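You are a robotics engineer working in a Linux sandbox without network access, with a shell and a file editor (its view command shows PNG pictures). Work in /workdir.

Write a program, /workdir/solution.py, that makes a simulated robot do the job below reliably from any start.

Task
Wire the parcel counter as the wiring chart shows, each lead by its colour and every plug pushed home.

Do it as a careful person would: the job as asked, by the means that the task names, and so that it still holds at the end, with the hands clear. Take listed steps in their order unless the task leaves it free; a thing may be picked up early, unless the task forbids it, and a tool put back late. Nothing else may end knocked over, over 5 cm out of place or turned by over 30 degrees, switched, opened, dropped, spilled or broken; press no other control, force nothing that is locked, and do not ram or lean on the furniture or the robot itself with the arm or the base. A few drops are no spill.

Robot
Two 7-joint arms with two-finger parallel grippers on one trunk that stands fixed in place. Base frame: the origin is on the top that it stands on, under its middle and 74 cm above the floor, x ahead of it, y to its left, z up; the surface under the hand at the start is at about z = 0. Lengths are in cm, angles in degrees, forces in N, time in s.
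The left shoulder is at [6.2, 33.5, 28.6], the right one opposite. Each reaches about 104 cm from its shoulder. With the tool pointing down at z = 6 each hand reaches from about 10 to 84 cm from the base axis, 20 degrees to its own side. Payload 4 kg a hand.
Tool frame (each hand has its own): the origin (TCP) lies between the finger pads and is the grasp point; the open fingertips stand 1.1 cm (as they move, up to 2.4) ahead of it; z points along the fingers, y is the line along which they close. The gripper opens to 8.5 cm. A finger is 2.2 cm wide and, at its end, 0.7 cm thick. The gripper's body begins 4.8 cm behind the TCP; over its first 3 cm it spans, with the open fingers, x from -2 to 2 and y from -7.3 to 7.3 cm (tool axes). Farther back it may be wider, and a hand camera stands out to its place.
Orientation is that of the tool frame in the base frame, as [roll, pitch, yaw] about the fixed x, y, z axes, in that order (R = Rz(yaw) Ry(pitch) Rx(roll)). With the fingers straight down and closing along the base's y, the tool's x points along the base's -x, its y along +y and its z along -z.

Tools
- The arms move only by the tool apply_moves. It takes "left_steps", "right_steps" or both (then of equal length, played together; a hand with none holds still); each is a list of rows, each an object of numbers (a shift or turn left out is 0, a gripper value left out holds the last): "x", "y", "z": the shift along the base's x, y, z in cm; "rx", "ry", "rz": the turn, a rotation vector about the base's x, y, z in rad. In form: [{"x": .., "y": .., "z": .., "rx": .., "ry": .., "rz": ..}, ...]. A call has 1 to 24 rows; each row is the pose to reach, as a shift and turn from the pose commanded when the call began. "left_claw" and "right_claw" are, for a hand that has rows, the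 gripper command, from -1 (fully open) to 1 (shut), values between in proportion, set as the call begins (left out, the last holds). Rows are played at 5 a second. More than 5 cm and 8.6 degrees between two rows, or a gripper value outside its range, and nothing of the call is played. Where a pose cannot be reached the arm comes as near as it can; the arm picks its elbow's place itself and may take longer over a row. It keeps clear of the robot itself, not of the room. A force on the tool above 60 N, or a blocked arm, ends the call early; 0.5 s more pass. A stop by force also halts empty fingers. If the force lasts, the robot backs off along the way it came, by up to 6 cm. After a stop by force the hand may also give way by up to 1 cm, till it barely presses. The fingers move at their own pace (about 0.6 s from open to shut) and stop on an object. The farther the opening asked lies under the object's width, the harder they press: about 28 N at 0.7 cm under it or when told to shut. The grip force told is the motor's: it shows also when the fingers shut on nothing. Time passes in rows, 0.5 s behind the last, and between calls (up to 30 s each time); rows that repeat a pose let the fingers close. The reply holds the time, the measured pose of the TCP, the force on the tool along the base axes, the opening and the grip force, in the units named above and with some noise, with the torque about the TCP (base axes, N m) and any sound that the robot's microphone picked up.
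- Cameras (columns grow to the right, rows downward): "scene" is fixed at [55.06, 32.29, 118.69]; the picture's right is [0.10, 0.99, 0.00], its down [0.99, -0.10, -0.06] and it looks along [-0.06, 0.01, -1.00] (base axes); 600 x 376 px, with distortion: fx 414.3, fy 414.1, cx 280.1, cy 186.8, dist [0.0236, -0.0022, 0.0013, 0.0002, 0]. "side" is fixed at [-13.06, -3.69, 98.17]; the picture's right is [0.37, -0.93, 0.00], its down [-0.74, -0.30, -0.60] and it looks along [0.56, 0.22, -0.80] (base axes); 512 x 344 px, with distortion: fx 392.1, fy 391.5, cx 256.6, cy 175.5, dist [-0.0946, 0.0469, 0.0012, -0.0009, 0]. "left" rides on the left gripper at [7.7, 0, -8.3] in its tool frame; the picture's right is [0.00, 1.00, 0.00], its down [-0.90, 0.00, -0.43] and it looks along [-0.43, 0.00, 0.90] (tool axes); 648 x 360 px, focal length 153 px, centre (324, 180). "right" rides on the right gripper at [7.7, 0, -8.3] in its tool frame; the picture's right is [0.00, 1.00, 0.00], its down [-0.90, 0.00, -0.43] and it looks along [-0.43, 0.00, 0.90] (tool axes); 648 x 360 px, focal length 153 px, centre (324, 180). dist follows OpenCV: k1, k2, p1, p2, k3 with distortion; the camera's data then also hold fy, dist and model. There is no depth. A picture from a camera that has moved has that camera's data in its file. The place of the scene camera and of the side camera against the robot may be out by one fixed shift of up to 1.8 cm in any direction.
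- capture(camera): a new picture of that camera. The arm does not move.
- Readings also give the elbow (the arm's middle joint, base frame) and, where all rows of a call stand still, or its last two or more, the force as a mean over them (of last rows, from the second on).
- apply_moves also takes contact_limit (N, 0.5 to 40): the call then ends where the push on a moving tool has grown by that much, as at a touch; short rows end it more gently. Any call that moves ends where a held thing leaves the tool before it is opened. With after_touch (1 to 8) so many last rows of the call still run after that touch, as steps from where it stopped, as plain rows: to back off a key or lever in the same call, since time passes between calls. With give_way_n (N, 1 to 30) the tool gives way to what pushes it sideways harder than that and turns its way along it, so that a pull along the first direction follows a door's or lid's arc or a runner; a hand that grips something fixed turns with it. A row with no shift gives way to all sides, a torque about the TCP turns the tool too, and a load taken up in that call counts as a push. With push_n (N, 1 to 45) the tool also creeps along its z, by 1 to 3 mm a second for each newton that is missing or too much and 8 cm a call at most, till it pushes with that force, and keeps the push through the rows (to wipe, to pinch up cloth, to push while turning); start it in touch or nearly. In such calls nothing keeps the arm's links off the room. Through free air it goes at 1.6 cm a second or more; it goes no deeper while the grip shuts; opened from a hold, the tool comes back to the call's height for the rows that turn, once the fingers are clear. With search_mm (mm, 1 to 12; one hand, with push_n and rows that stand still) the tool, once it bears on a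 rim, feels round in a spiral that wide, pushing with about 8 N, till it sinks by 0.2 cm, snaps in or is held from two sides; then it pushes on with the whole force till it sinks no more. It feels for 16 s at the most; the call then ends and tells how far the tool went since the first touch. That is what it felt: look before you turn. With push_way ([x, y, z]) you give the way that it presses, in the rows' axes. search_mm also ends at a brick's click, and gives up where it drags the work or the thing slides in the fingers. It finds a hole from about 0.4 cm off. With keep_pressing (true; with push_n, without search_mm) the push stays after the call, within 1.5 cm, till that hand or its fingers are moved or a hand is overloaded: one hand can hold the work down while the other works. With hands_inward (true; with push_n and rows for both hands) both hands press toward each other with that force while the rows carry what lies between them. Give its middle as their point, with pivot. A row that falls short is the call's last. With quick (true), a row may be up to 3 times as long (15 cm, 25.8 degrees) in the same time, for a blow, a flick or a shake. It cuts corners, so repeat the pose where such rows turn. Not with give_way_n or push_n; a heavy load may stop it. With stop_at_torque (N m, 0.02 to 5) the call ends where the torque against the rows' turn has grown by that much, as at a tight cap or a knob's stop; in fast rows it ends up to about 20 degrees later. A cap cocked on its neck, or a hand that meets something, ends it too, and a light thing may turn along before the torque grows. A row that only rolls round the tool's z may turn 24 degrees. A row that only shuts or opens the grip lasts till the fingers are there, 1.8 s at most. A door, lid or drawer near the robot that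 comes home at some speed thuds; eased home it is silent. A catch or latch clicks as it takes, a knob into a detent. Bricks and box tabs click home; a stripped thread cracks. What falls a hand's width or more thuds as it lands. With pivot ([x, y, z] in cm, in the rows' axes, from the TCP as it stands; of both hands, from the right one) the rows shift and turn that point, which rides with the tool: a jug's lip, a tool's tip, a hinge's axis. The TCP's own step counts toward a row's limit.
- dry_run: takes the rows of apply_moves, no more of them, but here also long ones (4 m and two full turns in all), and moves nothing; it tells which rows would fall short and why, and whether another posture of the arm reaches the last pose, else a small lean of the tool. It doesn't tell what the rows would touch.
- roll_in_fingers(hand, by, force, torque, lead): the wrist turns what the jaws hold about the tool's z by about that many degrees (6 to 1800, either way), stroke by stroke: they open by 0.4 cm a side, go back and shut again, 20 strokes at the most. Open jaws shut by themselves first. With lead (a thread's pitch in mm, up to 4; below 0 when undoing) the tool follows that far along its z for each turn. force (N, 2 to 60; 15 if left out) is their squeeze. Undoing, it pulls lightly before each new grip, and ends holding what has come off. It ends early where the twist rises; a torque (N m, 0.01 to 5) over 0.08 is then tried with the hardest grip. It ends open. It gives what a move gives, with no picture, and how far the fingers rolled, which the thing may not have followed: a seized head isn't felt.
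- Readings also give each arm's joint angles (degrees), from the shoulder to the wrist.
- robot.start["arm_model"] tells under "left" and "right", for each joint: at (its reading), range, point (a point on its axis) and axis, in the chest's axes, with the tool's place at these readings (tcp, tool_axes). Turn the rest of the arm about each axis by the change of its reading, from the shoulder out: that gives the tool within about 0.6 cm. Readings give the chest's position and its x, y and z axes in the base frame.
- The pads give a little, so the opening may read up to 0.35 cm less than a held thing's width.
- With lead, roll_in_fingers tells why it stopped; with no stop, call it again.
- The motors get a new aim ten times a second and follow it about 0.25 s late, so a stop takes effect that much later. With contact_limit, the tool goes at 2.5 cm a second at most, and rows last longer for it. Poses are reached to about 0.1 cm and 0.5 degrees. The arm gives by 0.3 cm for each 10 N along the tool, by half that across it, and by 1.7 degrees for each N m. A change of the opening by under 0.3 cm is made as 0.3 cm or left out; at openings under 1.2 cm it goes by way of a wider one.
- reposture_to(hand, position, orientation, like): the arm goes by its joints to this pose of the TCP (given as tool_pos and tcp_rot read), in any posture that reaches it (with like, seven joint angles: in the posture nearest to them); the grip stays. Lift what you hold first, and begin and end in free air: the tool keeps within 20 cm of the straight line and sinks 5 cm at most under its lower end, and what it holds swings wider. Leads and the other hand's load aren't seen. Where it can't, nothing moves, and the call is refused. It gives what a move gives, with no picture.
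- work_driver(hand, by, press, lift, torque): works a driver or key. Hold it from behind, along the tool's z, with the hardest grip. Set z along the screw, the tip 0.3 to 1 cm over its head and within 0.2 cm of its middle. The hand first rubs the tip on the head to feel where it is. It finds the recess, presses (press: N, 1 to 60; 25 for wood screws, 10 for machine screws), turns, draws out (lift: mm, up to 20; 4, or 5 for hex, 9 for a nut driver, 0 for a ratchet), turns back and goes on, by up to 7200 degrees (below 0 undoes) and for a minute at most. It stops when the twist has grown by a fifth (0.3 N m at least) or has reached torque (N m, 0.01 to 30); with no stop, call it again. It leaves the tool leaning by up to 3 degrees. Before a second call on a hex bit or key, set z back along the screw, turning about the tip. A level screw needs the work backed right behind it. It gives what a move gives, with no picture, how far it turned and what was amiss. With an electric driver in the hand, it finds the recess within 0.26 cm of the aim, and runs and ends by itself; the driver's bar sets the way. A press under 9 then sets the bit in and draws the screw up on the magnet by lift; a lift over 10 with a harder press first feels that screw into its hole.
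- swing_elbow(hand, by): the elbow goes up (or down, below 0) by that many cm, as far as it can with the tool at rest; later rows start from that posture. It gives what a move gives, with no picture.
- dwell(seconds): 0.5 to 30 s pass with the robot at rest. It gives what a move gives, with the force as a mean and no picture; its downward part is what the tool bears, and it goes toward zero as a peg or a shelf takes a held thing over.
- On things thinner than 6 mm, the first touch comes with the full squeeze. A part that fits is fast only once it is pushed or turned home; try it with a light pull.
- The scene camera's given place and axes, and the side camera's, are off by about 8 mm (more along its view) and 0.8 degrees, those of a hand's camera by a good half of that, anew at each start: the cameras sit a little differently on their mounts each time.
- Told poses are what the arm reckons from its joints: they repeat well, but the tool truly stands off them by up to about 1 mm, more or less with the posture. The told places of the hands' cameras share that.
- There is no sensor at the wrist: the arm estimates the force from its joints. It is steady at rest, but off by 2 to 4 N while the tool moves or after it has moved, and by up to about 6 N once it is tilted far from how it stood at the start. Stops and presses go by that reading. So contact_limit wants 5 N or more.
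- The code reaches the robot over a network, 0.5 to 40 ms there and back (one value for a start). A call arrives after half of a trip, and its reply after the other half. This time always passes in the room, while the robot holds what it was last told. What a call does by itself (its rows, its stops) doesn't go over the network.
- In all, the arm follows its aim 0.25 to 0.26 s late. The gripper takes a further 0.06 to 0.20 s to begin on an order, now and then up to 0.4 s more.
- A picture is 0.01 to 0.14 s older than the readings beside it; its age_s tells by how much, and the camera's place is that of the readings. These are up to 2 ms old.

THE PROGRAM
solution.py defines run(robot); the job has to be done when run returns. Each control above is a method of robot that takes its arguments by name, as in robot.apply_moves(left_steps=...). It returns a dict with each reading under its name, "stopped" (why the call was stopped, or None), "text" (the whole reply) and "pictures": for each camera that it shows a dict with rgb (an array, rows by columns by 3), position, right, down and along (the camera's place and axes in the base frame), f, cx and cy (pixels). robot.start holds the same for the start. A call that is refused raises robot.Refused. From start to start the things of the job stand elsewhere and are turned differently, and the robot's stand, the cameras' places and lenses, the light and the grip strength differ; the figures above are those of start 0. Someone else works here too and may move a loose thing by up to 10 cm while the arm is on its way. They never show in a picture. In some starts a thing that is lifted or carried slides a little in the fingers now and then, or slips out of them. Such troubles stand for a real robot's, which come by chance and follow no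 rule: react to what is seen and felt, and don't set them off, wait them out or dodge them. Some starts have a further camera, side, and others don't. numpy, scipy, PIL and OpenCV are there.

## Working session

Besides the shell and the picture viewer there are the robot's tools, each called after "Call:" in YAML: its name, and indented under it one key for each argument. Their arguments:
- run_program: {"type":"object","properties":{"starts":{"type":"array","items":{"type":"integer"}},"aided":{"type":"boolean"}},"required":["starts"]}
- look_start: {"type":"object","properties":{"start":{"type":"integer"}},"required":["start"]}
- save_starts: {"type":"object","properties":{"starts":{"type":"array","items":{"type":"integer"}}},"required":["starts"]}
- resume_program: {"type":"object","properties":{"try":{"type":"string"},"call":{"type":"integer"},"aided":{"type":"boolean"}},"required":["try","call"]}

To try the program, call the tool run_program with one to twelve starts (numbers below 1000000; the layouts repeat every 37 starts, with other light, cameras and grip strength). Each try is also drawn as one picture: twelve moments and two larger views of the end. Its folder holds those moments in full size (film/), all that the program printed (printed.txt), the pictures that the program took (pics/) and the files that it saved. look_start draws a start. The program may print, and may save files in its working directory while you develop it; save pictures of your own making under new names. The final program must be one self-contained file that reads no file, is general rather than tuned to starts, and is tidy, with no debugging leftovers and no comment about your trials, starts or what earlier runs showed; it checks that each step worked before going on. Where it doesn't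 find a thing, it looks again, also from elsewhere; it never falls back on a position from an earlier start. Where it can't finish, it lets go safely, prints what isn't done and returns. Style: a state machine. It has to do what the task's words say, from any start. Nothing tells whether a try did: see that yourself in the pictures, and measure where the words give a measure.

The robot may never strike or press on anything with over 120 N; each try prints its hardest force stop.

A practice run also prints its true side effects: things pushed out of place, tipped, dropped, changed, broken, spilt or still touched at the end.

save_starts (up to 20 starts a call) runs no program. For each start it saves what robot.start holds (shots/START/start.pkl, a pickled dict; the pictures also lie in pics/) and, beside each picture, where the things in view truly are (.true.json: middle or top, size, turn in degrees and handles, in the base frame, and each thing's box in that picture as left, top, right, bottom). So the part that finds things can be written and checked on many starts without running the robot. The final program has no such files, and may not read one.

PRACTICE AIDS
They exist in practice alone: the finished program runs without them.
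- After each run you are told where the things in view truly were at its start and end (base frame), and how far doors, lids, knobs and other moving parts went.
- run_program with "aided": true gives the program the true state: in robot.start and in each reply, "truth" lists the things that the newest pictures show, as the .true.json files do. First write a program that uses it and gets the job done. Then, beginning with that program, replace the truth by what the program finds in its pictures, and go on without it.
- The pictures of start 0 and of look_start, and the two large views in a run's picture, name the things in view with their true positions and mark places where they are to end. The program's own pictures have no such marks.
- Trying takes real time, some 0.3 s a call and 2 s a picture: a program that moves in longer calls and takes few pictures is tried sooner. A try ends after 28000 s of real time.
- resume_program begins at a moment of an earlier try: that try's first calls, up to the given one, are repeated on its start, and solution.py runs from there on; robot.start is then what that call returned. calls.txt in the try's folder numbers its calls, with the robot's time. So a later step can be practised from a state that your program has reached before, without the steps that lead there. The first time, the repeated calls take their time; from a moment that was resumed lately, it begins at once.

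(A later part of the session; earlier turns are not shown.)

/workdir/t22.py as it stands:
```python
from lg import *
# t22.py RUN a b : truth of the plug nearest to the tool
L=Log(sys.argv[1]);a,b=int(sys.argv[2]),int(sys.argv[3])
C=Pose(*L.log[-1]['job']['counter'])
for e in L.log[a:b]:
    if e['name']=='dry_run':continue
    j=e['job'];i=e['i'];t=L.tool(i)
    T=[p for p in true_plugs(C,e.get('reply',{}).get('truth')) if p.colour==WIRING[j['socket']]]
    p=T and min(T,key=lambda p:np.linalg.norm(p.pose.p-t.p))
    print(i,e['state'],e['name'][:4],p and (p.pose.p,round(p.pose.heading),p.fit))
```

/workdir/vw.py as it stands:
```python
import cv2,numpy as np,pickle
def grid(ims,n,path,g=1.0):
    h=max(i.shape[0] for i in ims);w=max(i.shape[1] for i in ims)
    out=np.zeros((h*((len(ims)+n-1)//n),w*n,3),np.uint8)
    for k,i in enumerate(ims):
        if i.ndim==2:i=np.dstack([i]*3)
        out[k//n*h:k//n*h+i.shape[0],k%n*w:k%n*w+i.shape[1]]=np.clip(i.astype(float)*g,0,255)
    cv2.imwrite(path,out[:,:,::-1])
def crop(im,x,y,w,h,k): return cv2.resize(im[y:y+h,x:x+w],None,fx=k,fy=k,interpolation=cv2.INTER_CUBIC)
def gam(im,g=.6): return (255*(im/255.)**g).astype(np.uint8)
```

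```bash
cd /workdir && sed -n 1,300p src/4_job.py
```

```text
# ---------------------------------------------------------------- handling a plug

def grip_pose(plug_pose, along, tilt, floor):
    """The tool's pose with the pads' middle so far along a plug and their lowest edge at floor."""
    tool = tool_at(0, 0, 0, plug_pose.heading, tilt)
    height = floor - tool.apply(lattice((-PAD_HALF, PAD_HALF), 0, FINGERTIP))[:, 2].min()
    aim = plug_pose.apply((along, 0, 0))
    ahead = (aim[2] - height) / tool.R[2, 2]
    return tool.moved(*(aim - ahead * tool.R[:, 2]))


def hold_of(tool, plug_pose):
    """A plug's pose in the tool's frame once the fingers have centred it and squared it up."""
    seen = tool.inverse() * plug_pose
    return Pose(seen.p * (1, 0, 1), turned("y", np.degrees(np.arctan2(-seen.R[2, 0], seen.R[0, 0]))))


def believed(view, expected, seen, across):
    """A held plug's pose: as seen, in so far as that is too far from the expected one to be a mistake."""
    middles = [pose.apply((-BODY_LENGTH / 2, 0, 0)) - view.camera.p for pose in (expected, seen.pose)]
    depths = np.linalg.norm(middles, axis=1)
    tip = np.degrees(expected.way_to(seen.pose)[1] @ expected.R[:, 1])
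    if np.linalg.norm(np.cross(*middles)) / depths[0] > across or abs(depths[0] - depths[1]) > 0.8 or abs(tip) > 10:
        return seen.pose
    return expected if seen.kind.round else expected * Pose(R=turned("y", tip * ramp(abs(tip), 4, 10)))


def in_front_of(socket):
    """The pose of a held plug at which the hand's camera sees the socket over it."""
    return seat_of(socket).moved(x=-socket.kind.nose - 1.5, z=-0.3)


def carry_path(start, goal, turn_side):
    """The poses of a plug from where it lies to its goal; a half turn goes by turn_side."""
    heading = (start.heading - 45 * turn_side + 180) % 360 - 180 + 45 * turn_side
    lifted = start.raised_to(CARRY_HEIGHT)
    drawn_back = lifted.moved(x=min(-6 - lifted.p[0], 0))
    above = goal.moved(x=min(-4 - goal.p[0], 0)).raised_to(CARRY_HEIGHT)
    halfway = level(*(drawn_back.p + above.p) / 2, heading / 2)
    return [lifted, drawn_back, halfway.moved(x=-abs(heading) / 45), above, goal]


def rake_path(plug, spot, swerve, tilt, turn):
    """The tool's poses for coming down beyond a plug and drawing it over the desk, roughly toward a spot."""
    way = (spot - centre_of(plug))[:2]
    frame = level(*centre_of(plug), np.degrees(np.arctan2(-way[1], -way[0])) + swerve)
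    corners = plug.pose.apply(np.vstack([body_corners(plug.kind), (plug.kind.nose, 0, 0)]))
    beyond = frame.inverse().apply(corners)[:, 0].max() + 1.7 + abs(tilt) / 60
    start = grip_pose(frame * level(beyond, 0, 0, turn), 0, tilt, 0.3)
    return [start.moved(z=4), start, start.moved(*-frame.R[:, 0] * min(np.linalg.norm(way) + 1, 12))]


def cable_course(end, other_end):
    """Roughly how the first half of a lead runs, seen from above, with its plugs at these poses."""
    t = np.linspace(0, 1, 80)[:, None]
    for bulge in range(2, 40, 2):
        a, b = (pose.apply(lattice(-BODY_LENGTH - BOOT_LENGTH - np.array([0, bulge]), 0, 0))[:, :2]
                for pose in (end, other_end))
        course = (1 - t) ** 3 * a[0] + 3 * t * (1 - t) ** 2 * a[1] + 3 * t ** 2 * (1 - t) * b[1] + t ** 3 * b[0]
        if np.linalg.norm(np.diff(course, axis=0), axis=1).sum() > CABLE_LENGTH:
            break
    return np.vstack([end.p[:2], course[:len(t) // 2]])


def burial(course, plug):
    """How badly a cable on this course would be in the way of gripping a plug, from 0 to 1."""
    return ramp(np.linalg.norm(course - centre_of(plug)[:2], axis=1).min(), 5.5, 1.5) ** 2


def calibration_poses(y, size):
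    """Poses that show one part of the desk with the wrist turned about each of its axes."""
    return [tool_at(x, y + size * aside, z, *(size * np.array(angles))) for x, aside, z, *angles in (
        (-6, 0, 18, 0, 0, 0), (-8, 8, 18, -40, 0, 0), (-6, 3, 21, -10, 0, 22), (-3, 0, 19, 0, 28, 0),
        (-6, -3, 21, 10, 0, -22), (-8, -8, 18, 40, 0, 0), (-12, 0, 18, 0, -15, 0), (-7, 5, 24, 25, 10, 0),
        (-7, -5, 15, -25, 10, 0))]


# ---------------------------------------------------------------- the job

TRIES_PER_SOCKET = 14
MOST_SETBACKS = 50


class Job:
    """The state machine: each state is a method that returns the next state, or None at the end."""

    def __init__(self, robot):
        self.cell = Cell(robot)
        self.arm = self.cell.arms[0]
        self.surveyed = False
        self.wiring = {}            # socket: the colour that the chart gives it
        self.snapped = set()        # sockets into which a plug has been pushed all the way
        self.filled = {}            # of those, the ones whose plug was then seen home: how deep it seemed
        self.unchecked = set()      # sockets that have to be looked at before going on
        self.audited = True         # whether all were looked at since a lead was last handled
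        self.tries = Counter()      # by socket or by the name of a step
        self.socket = None          # the socket in work,
        self.plug = None            # the plug that is meant for it,
        self.views = []             # and the views that showed this plug, the widest first
        self.keep_off = None        # if the plug is only to be set aside: the cable course to keep it off
        self.stroke = []            # the tool's poses for gripping or raking the plug
        self.after_grip = None      # the state that follows a good grip
        self.spot = None            # where to lay the plug if it has to be gripped afresh
        self.hold = None            # the held plug's pose in the tool's frame
        self.hold_seen = None       # and how the camera saw that pose
        self.seat = None            # the plug's pose when home, as seen from close by

    def run(self):
        state = self.locate_counter
        while state:
            try:
                state = state()
            except Trouble as trouble:
                print(f"{state.__name__}: {trouble}")
                self.cell.setbacks += 1
                given_up = self.cell.setbacks > MOST_SETBACKS
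                state = None if state == self.finish else self.finish if given_up else self.recover
        missing = [socket.name for socket in SOCKETS if socket not in self.filled]
        print("Not done, no plug is home in: " + ", ".join(missing) if missing else "Every plug is home.")

    def attempt(self, step):
        """Count an attempt at a step; tells how many came before."""
        self.tries[step] += 1
        return self.tries[step] - 1

    def mate_of(self, socket):
        """The socket at the other end of the same lead."""
        return next(other for other in SOCKETS if other != socket and self.wiring[other] == self.wiring[socket])

    def arm_for(self, *ys):
        """The arm that best reaches these places along the row."""
        def strain(arm):
            x, y, _ = arm.shoulder
            behind_the_row = 100 * (x > -15)
            return max(np.hypot(x + 8, y - place) for place in ys) + behind_the_row - 6 * (arm is self.arm)
        return min(self.cell.arms, key=strain)

    def use(self, arm):
        """Work with this arm from now on; tells whether its camera is calibrated."""
        if arm is not self.arm:
            self.arm.park()
            self.arm = arm
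        return arm.calibrated

    def next_step(self):
        if not self.arm.calibrated:
            return self.calibrate_camera
        if not self.surveyed:
            return self.survey_sockets
        if not self.wiring:
            return self.read_chart
        if self.cell.popped:
            self.unchecked.update(self.filled)
            self.cell.popped = False
        if self.unchecked:
            self.socket = min(self.unchecked, key=lambda socket: abs(socket.y - self.arm.pose.p[1]))
            near = abs(self.socket.y - self.arm.pose.p[1]) < 2
            return self.check_socket if near or self.use(self.arm_for(self.socket.y)) else self.next_step
        return self.choose_plug

    # getting to know the place

    def locate_counter(self):
        pictures = list(self.cell.robot.start["pictures"].values())
        for turn in (40, -80, 0):
            counter = find_counter([View(picture, told_camera(picture)) for picture in pictures])
            if counter:
                self.cell.counter = counter
                self.arm = self.arm_for(SOCKETS[-1].y)
                self.arm.other.park()
                return self.next_step
            for arm in self.cell.arms:
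                arm.play(steps_along([arm.pose, arm.pose * level(0, 0, 0, turn)]), contact_limit=10)
            pictures += [self.cell.robot.capture(camera=name)["pictures"][name] for name in ("scene", "left", "right")]
        print("The counter was not found.")
        return None

    def calibrate_camera(self):
        """Find how this hand's camera truly sits, from views of the desk with the wrist turned."""
        attempt = self.attempt(("calibrate", self.arm.side))
        x, y, _ = self.arm.shoulder
        places = sorted(range(-24, 25, 6), key=lambda place: abs(np.hypot(x + 6, y - place) - 46) + abs(place) / 9)
        choices = [(place, size) for size in (1, 0.7) for place in places[attempt:attempt + 3]]
        plan = self.arm.plan([calibration_poses(*choice) for choice in choices])
        if attempt > 3 or not plan:
            print(f"The {self.arm.side} camera could not be calibrated.")
            return self.finish
        self.arm.begin(plan, FULL_GAP)
        views = []
        for pose in calibration_poses(*choices[plan.option]):
            self.arm.move(pose, rest=2)
            views.append(self.arm.look())
        error = mount_error(views, choices[plan.option][0])
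        if error:
            self.arm.mount, self.arm.calibrated = self.arm.mount * error, True
        return self.next_step

    def survey_sockets(self):
        """Look along the devices' fronts and fix the counter's pose by its sockets."""
        attempt = self.attempt("survey")
        views = []
        for y in np.arange(-26, 27, 10.4) + 2.5 * attempt:
            poses = [tool_at(-7, y, 9 + attempt, 0, tilt) for tilt in (28, 18, 8)]
            if np.linalg.norm((poses[0].p - self.arm.shoulder)[:2]) < 68 and self.arm.visit(poses, FULL_GAP):
                views.append(self.arm.look())
        error = counter_error(views) if views else None
        if error:
            self.cell.counter, self.surveyed = self.cell.counter * error, True
        elif attempt >= 2:
            print("The sockets were not found.")
            return self.finish
        return self.next_step

    def read_chart(self):
        own_side = np.sign(self.arm.shoulder[1])
        for x, y, z in ((9, 4, 36), (12, 0, 32), (6, 10, 32), (12, -4, 38)):
            if self.arm.visit([tool_at(x, own_side * y, z, 0, tilt) for tilt in (45, 35)], FULL_GAP):
                self.wiring = chart_colours(self.arm.look())
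                if self.wiring:
                    return self.next_step
        print("The chart could not be read.")
        return self.finish

    # picking a plug

    def choose_plug(self):
        """Look over the desk and pick the plug that is best taken next."""
        wanted = [socket for socket in SOCKETS if socket not in self.filled and self.tries[socket] < TRIES_PER_SOCKET]
        if not wanted:
            return self.audit
        y = min(wanted[-1].y + 12, np.mean([wanted[-1].y, self.mate_of(wanted[-1]).y]) + 6)
        if not self.use(self.arm_for(y)):
            return self.next_step
        for count, (x, aside, z) in enumerate(((-8, 0, 20), (-8, 14, 20), (-8, -14, 20), (-16, 0, 28), (-5, 0, 14))):
            poses = [tool_at(x, np.clip(y + aside, -28, 28) * part, z, 0, tilt)
                     for part in (1, 0.7, 0.4) for tilt in (0, 15)]
            if self.arm.visit(poses, 3):
                self.views = [self.arm.look()]
                if self.pick_from(self.match_plugs(wanted), wanted, whole_leads=count < 3):
                    ready = self.use(self.arm_for(self.plug.pose.p[1], self.socket.y))
                    return self.inspect_plug if ready else self.next_step
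        print(f"No loose {self.wiring[wanted[-1]]} plug was found for {wanted[-1].name}.")
        self.tries[wanted[-1]] += TRIES_PER_SOCKET // 3
        self.unchecked |= {wanted[-1], self.mate_of(wanted[-1])}
        return self.next_step

    def match_plugs(self, wanted):
        """The loose plugs in view, by the sockets that they are meant for."""
        plugs = {}
        for colour in dict.fromkeys(self.wiring[socket] for socket in wanted):
            free = [socket for socket in SOCKETS if self.wiring[socket] == colour and socket not in self.filled]
            ends = loose_plugs(self.views[0], colour, free[0].kind, self.filled)[:len(free)]
            if len(ends) == 1:
                free.sort(key=lambda socket: abs(socket.y - ends[0].pose.p[1]))
            leftward = sum(end.pose.R[:, 1] for end in ends) + np.array([0, 1, 0])
            plugs.update(zip(free, sorted(ends, key=lambda end: -centre_of(end) @ leftward)))
        return plugs

    def pick_from(self, plugs, wanted, whole_leads):
        """Pick the plug whose cable harms the others least, or one that is in its way; tells if there is one."""
        view, choices = self.views[0], []
        for socket, plug in plugs.items():
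            mate = self.mate_of(socket)
            if socket not in wanted or whole_leads and mate not in plugs and mate not in self.filled:
                continue
            course = cable_course(seat_of(socket), plugs[mate].pose if mate in plugs else seat_of(mate))
            harm = {other: max(burial(course, victim), 0.6 * (other != mate and rests_on(view, victim, plug.colour)))
                    for other, victim in plugs.items() if other != socket}
            out_of_sight = max(abs(socket.y - view.camera.p[1]) - 19, 0)
            cost = (6 * sum(harm.values()) + out_of_sight + 0.5 * (mate in plugs) + min(self.tries[socket], 4) / 2
                    - plug.pose.p[0] / 12 + socket.y / 15)
            choices.append((cost, socket, course, harm))
        if not choices:
            return False
        _, self.socket, course, harm = min(choices, key=lambda choice: choice[0])
        self.keep_off = None
        for other in sorted(harm, key=harm.get, reverse=True):
            if harm[other] > 0.45 and not self.attempt(("set aside", other)):
                self.socket, self.keep_off = other, course
                break
        self.plug = plugs[self.socket]
        return True

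    def inspect_plug(self):
        """Look at the chosen plug from close by."""
        plug = self.plug
        self.attempt(self.socket)
        x, y, _ = centre_of(plug)
        poses = [tool_at(min(x, -4), y, 0, heading, tilt, roll) * Pose((0, 0, -back))
                 for heading in (plug.pose.heading, 0) for roll in (0, 15, -15, 30, -30)
                 for tilt in (0, 15, -12, 30) for back in (8, 13)]
        if not self.arm.visit([pose for pose in poses if hand_is_clear(pose)], plug.kind.width + JAW_PLAY):
            raise Trouble(f"the {plug.colour} plug is out of reach")
        view = self.arm.look()
        self.views.append(view)
        sightings = loose_plugs(view, plug.colour, plug.kind, self.filled)
        for seen in sightings + [plug_lying_at(view, plug.colour, plug.kind, centre_of(plug))]:
            if seen.fit > 0.3 and np.linalg.norm(centre_of(seen) - centre_of(plug)) < 1.8:
                self.plug = seen
                return self.plan_grip
```

```bash
cd /workdir && sed -n 300,600p src/4_job.py; cat src/9_dev.py
```

```text
                return self.plan_grip
        print(f"The {plug.colour} plug is no longer where it was seen.")
        return self.choose_plug

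    def plan_grip(self):
        """Find a grip that takes the plug to its socket, or else a way to get it to a better place."""
        plug = self.plug
        anywhere = (-1.6, -2.4, -0.8, -3.1, 0.0)
        cables = cable_heights(self.views, plug, {*dict(GRIPS), *anywhere})
        floors = {along: 0.45 if height else 0.2 for along, height in cables.items()}
        failures = self.tries["grip", self.socket]
        if self.lies_under_loose_lead() and not self.attempt(("put off", self.socket)):
            self.tries[self.socket] += 2
            return self.choose_plug
        spots = self.free_spots(nearby=cables[anywhere[0]] > 0.8)
        self.spot = level(*spots[0]).moved(x=BODY_LENGTH / 2)
        grips = [grip_pose(plug.pose, along, tilt, floors[along]) for along, tilt in GRIPS
                 if cables[along] < 0.8 or self.tries["shift", self.socket] >= 2]
        if self.keep_off is None and failures < 2 and self.go_to_grip(grips, self.path_to_socket, self.carry_plug):
            return self.grip_plug
        grips = [grip_pose(plug.pose, along + tilt / 45, tilt, floors[along])
                 for along in sorted(anywhere, key=lambda along: min(np.ceil(cables[along]), 2))
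                 for tilt in (0, 15, -15, 30, -30)]
        if failures < 3 and self.go_to_grip(grips, self.path_to_desk, self.shift_plug):
            return self.grip_plug
        self.tries["grip", self.socket] = 0
        swerves = np.roll((0, 20, -20, 40, -40, 60, -60), -self.attempt("rake"))
        for turns in ((0, 20, -20), (90, -90, 60, -60)):
            if self.go_over([rake_path(plug, spots[0], *way) for way in product(swerves, (0, 15, 26, 35), turns)]):
                return self.rake_plug
        raise Trouble(f"no way was found to take the {plug.colour} plug")

    def lies_under_loose_lead(self):
        loose = {self.wiring[socket] for socket in SOCKETS if socket not in self.filled} - {self.plug.colour}
        return bool(loose) and max(cable_heights(self.views, self.plug, [GRIPS[0][0]], loose).values()) > 0.8

    def free_spots(self, nearby):
        """Places on bare desk for the plug, near itself or near its socket; the best first."""
        view, middle = self.views[0], centre_of(self.plug)
        target = middle if nearby else (-9, self.socket.y)
        spots, room = desk_room(view, self.plug, target[1])

        def distance(points):
            return np.linalg.norm(spots[:, None, :2] - np.atleast_2d(points)[:, :2], axis=2).min(1)

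        reach = distance(self.arm.shoulder)
        excesses = [reach - 68, 28 - reach, distance(seat_of(self.mate_of(self.socket)).p) - 27,
                    17 - distance(self.cell.counter.inverse().p), spots[:, 0] + 7, 3 - distance(middle)]
        if self.keep_off is not None:
            excesses.append(4.5 - distance(self.keep_off))
        ways = view.project(np.linspace(middle, spots, 60))
        beyond_a_cable = values_at(view.hidden_by_others(self.plug.colour), ways).max(0)
        merit = (np.minimum(room, 3.5) - distance(target) / (5 if nearby else 10) - 1.5 * beyond_a_cable
                 - np.maximum(excesses, 0).sum(0))
        return spots[np.argsort(-merit)]

    def path_to_socket(self, start):
        return self.path_to(start, in_front_of(self.socket)) + [seat_of(self.socket)]

    def path_to_desk(self, start):
        return self.path_to(start, self.spot)

    def path_to(self, start, goal):
        return carry_path(start, goal, np.sign(self.socket.y - self.mate_of(self.socket).y))

    def go_to_grip(self, grips, path_from, then):
        """Go over the first of these grips with which the plug can follow its path; tells if there is one."""
        self.after_grip = then
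        holds = [hold_of(grip, self.plug.pose) for grip in grips]
        return self.go_over([[grip.moved(z=4), grip] + [pose * hold.inverse() for pose in path_from(grip * hold)]
                             for grip, hold in zip(grips, holds)])

    def go_over(self, strokes):
        """Go to where the first stroke that the arm can follow begins; tells whether there is one."""
        strokes = [stroke for stroke in strokes if all(map(hand_is_clear, stroke))]
        plan = self.arm.plan(strokes)
        if plan:
            self.stroke, self.audited = strokes[plan.option], False
            self.arm.begin(plan)
        return bool(plan)

    def rake_plug(self):
        """Draw the plug over the desk to where it can be gripped."""
        self.arm.set_gap(0.8)
        self.arm.move(self.stroke[1], stride=0.5, contact_limit=9)
        self.arm.move(self.stroke[2], stride=0.7, contact_limit=9)
        self.arm.move(self.stroke[2].moved(z=5), stride=1.5)
        self.tries["rake"] = 0
        return self.next_step

    def grip_plug(self):
        plug = self.plug
        self.attempt(("grip", self.socket))
        self.arm.move(self.stroke[1], stride=0.5, contact_limit=9)
        self.arm.set_gap(0)
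        if not self.arm.holds_something:
            raise Trouble(f"the fingers missed the {plug.colour} plug")
        self.hold = hold_of(self.arm.pose, plug.pose)
        on_its_side = abs(self.arm.gap - plug.kind.height) < 0.08 and not plug.kind.round
        if self.after_grip == self.carry_plug and (on_its_side or self.tries["misfit", self.socket] >= 2):
            return self.right_plug
        if self.after_grip != self.shift_plug:
            view = self.arm.look()
            seen = plug_in_hand(view, plug, view.tool * self.hold)
            too_wide = self.arm.gap - plug.kind.width
            if seen.fit < 0.3 or not -0.12 < too_wide < (0.6 if plug.kind.round else 0.12):
                raise Trouble(f"the {plug.colour} plug sits badly in the fingers (opening {self.arm.gap} cm)")
            self.hold_seen = view.tool.inverse() * seen.pose
            if seen.fit > 0.65:
                self.hold = hold_of(view.tool, believed(view, view.tool * self.hold, seen, 0.3))
        self.tries["grip", self.socket] = self.tries["push"] = 0
        return self.after_grip

    def right_plug(self):
        """Let go of a twisted plug just over the desk, so that its lead turns it the right way up."""
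        self.tries["grip", self.socket] = self.tries["misfit", self.socket] = 0
        self.arm.move(self.arm.pose.moved(z=2.5))
        return self.let_go

    def take_along(self, poses, stride=2.0, **options):
        """Move the held plug through these poses of its own."""
        self.arm.move(*[pose * self.hold.inverse() for pose in poses], stride=stride, **options)
        if not self.arm.holds_something:
            raise Trouble("the plug slipped out of the fingers")

    def shift_plug(self):
        """Take the held plug to where it can be gripped properly."""
        self.attempt(("shift", self.socket))
        self.unchecked.discard(self.socket)
        self.take_along(self.path_to_desk(self.arm.pose * self.hold)[:-1])
        return self.lay_down

    def lay_down(self):
        """Lower the held plug to the desk."""
        tool = self.arm.pose
        lowest = min(tool.apply(HAND)[:, 2].min(), (tool * self.hold).apply(body_corners(self.plug.kind))[:, 2].min())
        self.hold = None
        self.arm.play(steps_along([tool, tool.moved(z=min(0.15 - lowest, 0))], 0.6)[:24], contact_limit=6)
        return self.let_go

    def let_go(self):
        self.hold = None
        self.arm.set_gap(self.socket.kind.width + JAW_PLAY)
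        tool = self.arm.pose
        clear = tool.moved(z=2) * Pose((0, 0, -3.5))
        self.arm.move(tool.moved(z=2), clear, stride=1.5, rest=1)
        return self.next_step

    # plugging it in

    def carry_plug(self):
        self.take_along(self.path_to_socket(self.arm.pose * self.hold)[:-1], rest=1)
        return self.aim_plug

    def aim_plug(self):
        """See how the plug now sits in the fingers and where exactly the socket is, and line them up."""
        plug, socket, view = self.plug, self.socket, self.arm.look()
        expected = view.tool * self.hold_seen
        seen = plug_in_hand(view, plug, expected)
        if seen.fit < 0.3:
            return self.shift_plug
        slide = expected.inverse() * believed(view, expected, seen, 0.12 if seen.fit > 0.65 else 0.25)
        self.hold, self.hold_seen = self.hold * slide, self.hold_seen * slide
        point, score = SocketMatch(view, socket, 0.8).best_near(seat_of(socket).p, 0.5)
        self.seat = seat_of(socket)
        if score > 0.5:
            self.seat = self.seat.moved(y=point[1] - socket.y)
            self.hold = self.hold.moved(y=(view.tool.inverse() * seen.pose).p[1] - self.hold.p[1])
        if not hand_is_clear(self.seat.moved(x=-0.1) * self.hold.inverse()):
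            return self.shift_plug
        self.unchecked.add(socket)
        self.take_along([self.seat.moved(x=-plug.kind.nose - back) for back in (1.1, 0.5)], 0.4)
        return self.feel_for_socket if self.attempt("push") else self.push_plug

    def feel_for_socket(self):
        """The nose has missed the socket before: let the tool feel where it is."""
        self.arm.play([self.arm.pose] * 4, push_n=8, search_mm=4, push_way=self.cell.counter.R[:, 0].tolist())
        self.seat = level(0, *(self.arm.pose * self.hold).apply((self.plug.kind.nose, 0, 0))[1:])
        return self.judge_push if self.cell.heard("snap", "click") else self.push_plug

    def push_plug(self):
        """Ease the nose in, then push straight on, harder each time."""
        aim = self.cell.counter.inverse() * self.arm.aim
        lag = (aim.p - self.arm.pose.p) / 2
        start, home = aim.moved(*lag), (self.seat * self.hold.inverse()).moved(*lag)
        for depth, stride in ((0.3 - self.plug.kind.nose, 0.06), (0.7, 0.2), (1.3, 0.2), (1.9, 0.2)):
            end = home.moved(x=depth)
            force_left = float(PUSH_FORCE - ARM_STIFFNESS * max(start.p[0] - self.arm.pose.p[0], 0))
            if end.p[0] > start.p[0] and force_left >= 5:
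                steps = steps_along([start, end], stride)[:24]
                self.arm.play(steps, contact_limit=force_left)
                if self.cell.heard("snap", "click") or self.cell.readings["stopped"] or not self.arm.holds_something:
                    break
                start = steps[-1]
        return self.judge_push

    def judge_push(self):
        if self.cell.heard("snap", "click"):
            self.snapped.add(self.socket)
            return self.let_go
        print(f"No snap at {self.socket.name}.")
        entered = (self.arm.pose * self.hold).p[0] > 0.5 - self.plug.kind.nose
        return self.let_go if entered or not self.arm.holds_something else self.draw_back

    def draw_back(self):
        """Draw a plug that has not found its socket back, to try again."""
        front = in_front_of(self.socket) * self.hold.inverse()
        self.arm.play([self.arm.pose] * 2)
        self.arm.play(steps_along([self.arm.pose, front], 0.25) + [front], contact_limit=10)
        if self.cell.readings["stopped"] or not self.arm.holds_something:
            return self.let_go
        if self.tries["push"] < 2:
            return self.aim_plug
        self.attempt(("misfit", self.socket))
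        return self.shift_plug

    def check_socket(self):
        """See whether the socket has its plug, and whether that is home."""
        socket, self.plug = self.socket, None
        first_depth = self.filled.pop(socket, None)
        least_depth = -HOME_WITHIN if first_depth is None else min(first_depth, 0.05) - STAYS_WITHIN
        pushed_enough = socket in self.snapped or self.tries["push again", socket] >= 2
        for x, z in ((-1.5, 10.5), (-4, 9)):
            poses = [tool_at(x - tilt / 20, socket.y, z, 0, tilt) for tilt in (8, 0, 20, 36)]
            there = np.linalg.norm(self.arm.pose.p - poses[0].p) < 2
            if there or self.arm.visit(poses, socket.kind.width + JAW_PLAY):
                plug = self.plug = plug_in_socket(self.arm.look(), self.wiring[socket], socket) or self.plug
                if plug and pushed_enough and plug.pose.p[0] > least_depth and abs(plug.pose.heading) < 4:
                    self.filled[socket] = plug.pose.p[0] if first_depth is None else first_depth
                    break
        self.unchecked.discard(socket)
        if socket in self.filled:
            return self.next_step
        print(f"The plug of {socket.name} is not home.")
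        self.snapped.discard(socket)
        if not self.plug:
            self.tries["push again", socket] = 0
        return self.grip_in_socket if self.plug and self.attempt(socket) < TRIES_PER_SOCKET else self.next_step

    def grip_in_socket(self):
        """Go to take hold of a plug that hangs in its socket, to push it home."""
        self.attempt(("push again", self.socket))
        self.unchecked.add(self.socket)
        self.seat = seat_of(self.socket)
        self.spot = level(-7, self.socket.y, self.plug.kind.height / 2)
        grips = [grip_pose(self.plug.pose, along, tilt, SOCKET_HEIGHT - 0.8) for along, tilt in GRIPS]
        if not self.go_to_grip(grips, lambda start: [self.seat], self.push_plug):
            raise Trouble(f"no grip was found for the plug in {self.socket.name}")
        return self.grip_plug

    # ending, well or not

    def audit(self):
        """With all leads laid, see once more that each plug is still home."""
        if self.audited:
            return self.finish
        self.unchecked, self.audited = set(self.filled), True
        return self.next_step

    def recover(self):
        """After trouble: put down what is held, get clear and go on."""
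        if self.hold and self.arm.holds_something:
            return self.lay_down
        return self.let_go if self.hold or self.socket and self.arm.pose.p[2] < 7 else self.next_step

    def finish(self):
        if self.hold:
            self.lay_down()
            self.let_go()
        self.arm.visit(self.arm.free_air_near(tool_at(-8, 0, 0)) + self.arm.free_air_near(self.arm.pose))
        return None


def run(robot):
    Job(robot).run()


# ---- development recorder
import pickle as _pk, time as _tm, traceback as _tb, sys as _sys, io as _io
class _Rec:
    def __init__(s, robot):
        s._r=robot; s.start=robot.start; s.Refused=robot.Refused; s.log=[]; s.job=None; s.state=None
    def __getattr__(s, name):
        def f(**k):
            e=dict(name=name,args=k,state=s.state); s.log.append(e)
            j=s.job
            e['job']=dict(side=j.arm.side,counter=(j.cell.counter.p,j.cell.counter.R),mount=(j.arm.mount.p,j.arm.mount.R),
                hold=j.hold and (j.hold.p,j.hold.R),socket=j.socket and SOCKETS.index(j.socket),filled=[SOCKETS.index(x) for x in j.filled],
                plug=j.plug and (j.plug.pose.p,j.plug.pose.R),seat=j.seat and j.seat.p,mounts=[a.calibrated and (a.mount.p,a.mount.R) for a in j.cell.arms])
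            try: r=getattr(s._r,name)(**k)
            except s.Refused as x: e['refused']=str(x); raise
            e['reply']={a:b for a,b in r.items() if a!='pictures'}
            e['reply']['pictures']={c:{a:b for a,b in p.items() if a!='rgb'} for c,p in r['pictures'].items()}
            return r
        return f
_RESUME=None
def run(robot):
    rec=_Rec(robot); job=Job(rec); rec.job=job; t0=_tm.time(); notes=[]
    def note(*a): notes.append('[%d] '%len(rec.log)+' '.join(map(str,a)))
    globals()['print']=note
    import functools
    for n in [n for n,f in vars(Job).items() if callable(f) and f.__code__.co_argcount==1 and n not in('run','__init__','arm_for')]:
        def wrap(f,n=n):
            @functools.wraps(f)
            def g():
                old=rec.state; rec.state=n
                if n in('shift_plug','rake_plug','right_plug'): note('~'+n,SOCKETS.index(job.socket),'aside'*(job.keep_off is not None))
                try: return f()
                finally: rec.state=old
            return g
        setattr(job,n,wrap(getattr(job,n)))
    if _RESUME: _RESUME(job)
    try: job.run()
    except Exception: note(_tb.format_exc()[-900:])
    finally:
        st={a:b for a,b in robot.start.items() if a!='pictures'}
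        st['pictures']={c:{a:b for a,b in p.items() if a!='rgb'} for c,p in robot.start['pictures'].items()}
        _pk.dump(dict(start=st,log=rec.log,notes=notes),open('log.pkl','wb'))
        _sys.stdout.write('%d notes; %s (%.0f s real)\n'%(len(notes),notes[-1][-300:],_tm.time()-t0))
```

```bash
cd /workdir && python3 lg.py 017_104 | cut -c1-260; cat lg.py; cat sh.py; cat seq.py
```

```text
== 017_104
[83] ~shift_plug 7 aside
[172] ~shift_plug 5 aside
[217] ~shift_plug 2 aside
[232] ~shift_plug 1 aside
[317,324] No snap at printer POWER.
[326] ~shift_plug 1 
[339,384,406,429] grip_plug: stopped in row 9 (left hand): the force on the tool changed by as much as was asked; the commanded pose now lies on the
[350,361,395] grip_plug: stopped in row 8 (left hand): the force on the tool changed by as much as was asked; the commanded pose now lies on the
[371,416] ~rake_plug 1 
[373,418] rake_plug: stopped in row 8 (left hand): the force on the tool changed by as much as was asked; the commanded pose now lies on the
[456] ~shift_plug 2 
[512] Not done, no plug is home in: printer POWER
from core import *
from vw import *
import pickle,sys,glob,json,os
np.set_printoptions(precision=2,suppress=True,linewidth=190)
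KIND=dict(yellow=DATA,red=POWER,green=DATA,blue=LAN,orange=LAN)
NAMES=dict(y='yellow',r='red',g='green',b='blue',o='orange');WIRING=[NAMES[c] for c in 'yrgyrgbboo']
def true_plugs(C,truth):
    out=[]
    for t in truth or []:
        if t['name'].endswith(' plug'):
            col=t['name'].split()[0];k=KIND[col]
            p=level(*t['centre'],t['yaw']+90)*Pose(((3.6+k.nose)/2-k.nose,0,0))
            out.append(Plug(col,k,C.inverse()*p,t.get('tilt')))
    return out
class Log:
    def __init__(s,n):
        s.dir=glob.glob('runs/'+(n.replace('_','_start') if '_' in n else n+'*'))[0];d=pickle.load(open(s.dir+'/log.pkl','rb'));s.start,s.log,s.notes=d['start'],d['log'],d['notes']
        s.pics=sorted([p for p in glob.glob(s.dir+'/pics/*.png') if '/000_' not in p],key=lambda p:int(os.path.basename(p).split('_')[0]));r=s.start;k=0
        for i,e in enumerate(s.log):
            e['i']=i;e['before']=r
            if e['name']=='capture':e['pic']=s.pics[k] if k<len(s.pics) else None;k+=1
            elif 'reply' in e and e['name']!='dry_run':r=e['reply']
            e['read']=r
    def tool(s,i,key='read'):
        e=s.log[i];j=e['job'];return Pose(*j['counter']).inverse()*Pose(e[key][j['side']+'_tool_pos'],turned('xyz',e[key][j['side']+'_tcp_rot']))
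    def force(s,i,key='read'):
        e=s.log[i];j=e['job'];return j['counter'][1].T@e[key][j['side']+'_contact_force']
    def view(s,i):
        e=s.log[i];j=e['job'];side=j['side'];C=Pose(*j['counter']);p=dict(e['reply']['pictures'][side]);p['rgb']=cv2.imread(e['pic'])[:,:,::-1]
        tool=Pose(s.tool(i).p,C.R.T@told_camera(p).R@CAMERA_MOUNT.R.T);v=View(p,tool*Pose(*j['mount']),tool,e['read'][side+'_finger_gap']);v.truth=true_plugs(C,e['reply'].get('truth'));return v
    def caps(s,state): return [i for i,e in enumerate(s.log) if e['name']=='capture' and e['state']==state]
    def show(s,a,b):
        for e in s.log[a:b]:
            if e['name']=='dry_run':
                if 'every row' not in e.get('reply',{}).get('text',''):print(e['i'],'dry',e.get('refused') or e['reply']['text'][:170])
                continue
            i=e['i'];j=e['job'];t=s.tool(i);r=e['read'];sd=j['side']
            print(i,sd[0],e['state'],j['socket'],e['name'][:5],{k:(len(v) if 'steps' in k else round(v,2) if isinstance(v,float) else v) for k,v in e['args'].items() if k not in('position','orientation','like','hand','camera','push_way')},
              *(() if e['name']=='capture' else (t.p,'h%.0f'%t.heading,'F',s.force(i).round(),r[sd+'_finger_gap'],r['stopped'] or '',e.get('refused',''),[l for l in r['text'].splitlines() if l.startswith('heard')] or '')))
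if __name__=='__main__':
    L=Log(sys.argv[1])
    if len(sys.argv)>2:L.show(int(sys.argv[2]),int(sys.argv[3]))
    else:
        d={}
        for n in L.notes:a,b=n.split(' ',1);d.setdefault(b[:130] if 'File' not in b else b,[]).append(a.strip('[]'))
        print('==',sys.argv[1]);print('\n'.join('[%s%s] %s'%(','.join(v[:5]),'..%d'%len(v)*(len(v)>5),k) for k,v in d.items()))
from lg import *
import os
# sh.py run:i[:x,y,w,h,k] ...
ims=[];Ls={};box=None
for a in sys.argv[2:]:
    p=a.split(':');L=Ls.setdefault(p[0],None) or Log(p[0]);Ls[p[0]]=L
    if len(p)>2:box=[int(x) for x in p[2].split(',')]
    for i in p[1].split(','):
        im=cv2.imread(L.log[int(i)]['pic'])[:,:,::-1];im=np.ascontiguousarray(gam(crop(im,*box) if box else im,.75));cv2.putText(im,p[0]+':'+i,(3,12),0,.45,(255,255,255));ims.append(im)
if os.path.exists('v/a.png'):os.remove('v/a.png')
grid(ims,int(sys.argv[1]),'v/a.png')
from lg import *
# seq.py RUN[:ytop[:a-b]] : overview before each inspected plug
ims=[]
for a in sys.argv[1:]:
    r,*o=a.split(':');L=Log(r);c=L.caps('choose_plug');c=sorted({max(k for k in c if k<i) for i in L.caps('inspect_plug')})
    sock=lambda i:next((e['job']['socket'] for e in L.log[i:] if e['state']=='inspect_plug'),None)
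    if o:c=[i for i in c if str(sock(i)) in o[0]]
    if o[1:]:c=eval('c[%s]'%o[1].replace('-',':'))
    for i in c:
        n=sock(i);v=L.view(i);g=lattice(np.arange(1,-27,-.125),np.arange(0,-45,-.125)+(41 if n<6 else 2),.8)
        im=np.ascontiguousarray(gam(v.rectify(v.rgb,g),.7));cv2.putText(im,'%s:%d>%s'%(r,i,n),(3,218),0,.45,(255,255,255));ims.append(im)
if os.path.exists('v/a.png'):os.remove('v/a.png')
grid(ims,4,'v/a.png')
```

```bash
cd /workdir && python3 lg.py 017_104 300 345 | cut -c1-220
```

```text
300 l inspect_plug 1 captu {}
302 l choose_plug 1 apply {'left_steps': 5, 'left_claw': 0.29} [-7.95 13.02 20.07] h0 F [0. 0. 1.] 3.0   
303 l choose_plug 1 captu {}
305 l inspect_plug 1 apply {'left_steps': 5, 'left_claw': 0.48} [-10.26  14.02   8.01] h-9 F [1. 0. 1.] 2.21   
306 l inspect_plug 1 captu {}
308 l plan_grip 1 apply {'left_steps': 2} [-11.14  14.19   6.86] h-8 F [ 2. -1.  2.] 2.21   
309 l grip_plug 1 apply {'left_steps': 9, 'contact_limit': 9} [-11.08  14.13   2.85] h-8 F [-0.  0.  0.] 2.21   
310 l grip_plug 1 apply {'left_steps': 4, 'left_claw': 1.0} [-11.08  14.13   2.86] h-8 F [-0. -0.  0.] 1.32   
311 l grip_plug 1 captu {}
312 l carry_plug 1 apply {'left_steps': 13} [-4.69 22.27  4.95] h0 F [ 1. -0. -1.] 1.32   
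313 l aim_plug 1 captu {}
314 l aim_plug 1 apply {'left_steps': 4} [-3.69 22.28  5.2 ] h0 F [-0.  1. -1.] 1.32   
315 l push_plug 1 apply {'left_steps': 14, 'contact_limit': 30.0} [-3.18 22.34  5.2 ] h0 F [-4. -1.  1.] 1.32   
316 l push_plug 1 apply {'left_steps': 8, 'contact_limit': 25.72} [-3.11 22.55  5.13] h1 F [-23.  -7.   4.] 1.32   
317 l draw_back 1 apply {'left_steps': 2} [-3.15 22.54  5.13] h1 F [-2. -1.  1.] 1.32   
318 l draw_back 1 apply {'left_steps': 8, 'contact_limit': 10} [-4.64 22.32  4.99] h0 F [1. 0. 0.] 1.32   
319 l aim_plug 1 captu {}
320 l aim_plug 1 apply {'left_steps': 3} [-3.64 22.34  5.27] h0 F [ 0. -0.  0.] 1.32   
321 l feel_for_socket 1 apply {'left_steps': 4, 'push_n': 8, 'search_mm': 4} [-2.95 22.16  4.37] h1 F [0. 1. 0.] 1.32 stopped in row 4 (left hand): it sank and bears again, or is held from two sides; the commanded pose i
322 l push_plug 1 apply {'left_steps': 3, 'contact_limit': 30.0} [-2.98 22.23  4.25] h0 F [-2.  0.  0.] 1.32   
323 l push_plug 1 apply {'left_steps': 7, 'contact_limit': 29.09} [-2.92 22.3   4.3 ] h0 F [-21.  -8.   6.] 1.32   
324 l draw_back 1 apply {'left_steps': 2} [-2.92 22.3   4.29] h0 F [-2. -2.  1.] 1.32   
325 l draw_back 1 apply {'left_steps': 9, 'contact_limit': 10} [-4.68 22.35  4.93] h0 F [ 2. -0. -1.] 1.32   
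326 l shift_plug 1 apply {'left_steps': 8} [-9.84 17.09  7.82] h0 F [ 2.  1. -1.] 1.32   
327 l lay_down 1 apply {'left_steps': 9, 'contact_limit': 6} [-9.8  17.09  3.02] h0 F [2. 1. 3.] 1.32   
328 l let_go 1 apply {'left_steps': 4, 'left_claw': 0.48} [-9.79 17.08  3.01] h0 F [2. 1. 2.] 2.21   
329 l let_go 1 apply {'left_steps': 6} [-9.76 17.08  8.55] h0 F [ 0.  0. -1.] 2.21   
331 l choose_plug 1 apply {'left_steps': 5, 'left_claw': 0.29} [-7.9  13.03 20.08] h0 F [2. 1. 0.] 3.0   
332 l choose_plug 1 captu {}
334 l inspect_plug 1 apply {'left_steps': 5, 'left_claw': 0.48} [-7.78 16.68  7.98] h-1 F [ 1.  0. -0.] 2.21   
335 l inspect_plug 1 captu {}
337 l plan_grip 1 apply {'left_steps': 3} [-8.3  16.74  6.99] h-1 F [1. 1. 1.] 2.21   
338 l grip_plug 1 apply {'left_steps': 9, 'contact_limit': 9} [-8.3  16.81  3.56] h-1 F [0. 1. 2.] 2.15 stopped in row 9 (left hand): the force on the tool changed by as much as was asked; the commanded pose now lies on 
339 l let_go 1 apply {'left_steps': 4, 'left_claw': 0.48} [-8.29 16.8   3.56] h-1 F [0. 0. 1.] 2.15   
340 l let_go 1 apply {'left_steps': 6} [-8.79 16.75  9.06] h-1 F [ 1. -1. -1.] 2.21   
342 l choose_plug 1 apply {'left_steps': 4, 'left_claw': 0.29} [-7.93 12.98 19.96] h-0 F [ 1.  1. -1.] 2.97   
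343 l choose_plug 1 captu {}
```

```bash
cd /workdir && python3 sh.py 3 017_104:303,306,311,313,332,335:174,60,300,240,2 && python3 t22.py 017_104 300 340 | cut -c1-200
```

```text
300 inspect_plug capt (array([-11.46,  14.31,   0.7 ]), 172, 90)
302 choose_plug appl (array([-11.46,  14.31,   0.7 ]), 172, 90)
303 choose_plug capt (array([-11.46,  14.31,   0.7 ]), 172, 90)
305 inspect_plug appl (array([-11.46,  14.31,   0.7 ]), 172, 90)
306 inspect_plug capt (array([-11.46,  14.31,   0.7 ]), 172, 90)
308 plan_grip appl (array([-11.46,  14.31,   0.7 ]), 172, 90)
309 grip_plug appl (array([-11.53,  14.24,   0.9 ]), 172, 100)
310 grip_plug appl (array([-11.46,  14.19,   1.  ]), 171, 104)
311 grip_plug capt (array([-11.46,  14.19,   1.  ]), 171, 104)
312 carry_plug appl (array([-5.05, 22.27,  3.1 ]), -180, 104)
313 aim_plug capt (array([-5.05, 22.27,  3.1 ]), -180, 104)
314 aim_plug appl (array([-4.06, 22.27,  3.4 ]), -180, 104)
315 push_plug appl (array([-3.56, 22.34,  3.3 ]), -180, 104)
316 push_plug appl (array([-3.49, 22.55,  3.3 ]), -180, 103)
317 draw_back appl (array([-3.56, 22.62,  3.3 ]), -180, 103)
318 draw_back appl (array([-5.05, 22.27,  3.2 ]), -180, 104)
319 aim_plug capt (array([-5.05, 22.27,  3.2 ]), -180, 104)
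320 aim_plug appl (array([-3.99, 22.34,  3.4 ]), -180, 104)
321 feel_for_socket appl (array([-3.42, 22.17,  2.5 ]), -179, 103)
322 push_plug appl (array([-3.35, 22.24,  2.4 ]), -179, 105)
323 push_plug appl (array([-3.35, 22.27,  2.5 ]), -180, 104)
324 draw_back appl (array([-3.35, 22.27,  2.5 ]), -180, 105)
325 draw_back appl (array([-5.12, 22.34,  3.1 ]), -180, 106)
326 shift_plug appl (array([-10.2,  17.1,   6. ]), -180, 106)
327 lay_down appl (array([-10.2,  17.1,   1.2]), -180, 106)
328 let_go appl (array([-9.07, 16.82,  0.9 ]), -180, 78)
329 let_go appl (array([-9.07, 16.82,  0.9 ]), -180, 78)
331 choose_plug appl (array([-9.07, 16.82,  0.9 ]), -180, 78)
332 choose_plug capt (array([-9.07, 16.82,  0.9 ]), -180, 78)
334 inspect_plug appl (array([-9.07, 16.82,  0.9 ]), -180, 78)
335 inspect_plug capt (array([-9.07, 16.82,  0.9 ]), -180, 78)
337 plan_grip appl (array([-9.07, 16.82,  0.9 ]), -180, 78)
338 grip_plug appl (array([-9.07, 16.82,  0.9 ]), -180, 78)
339 let_go appl (array([-9.07, 16.82,  0.9 ]), -180, 78)
```

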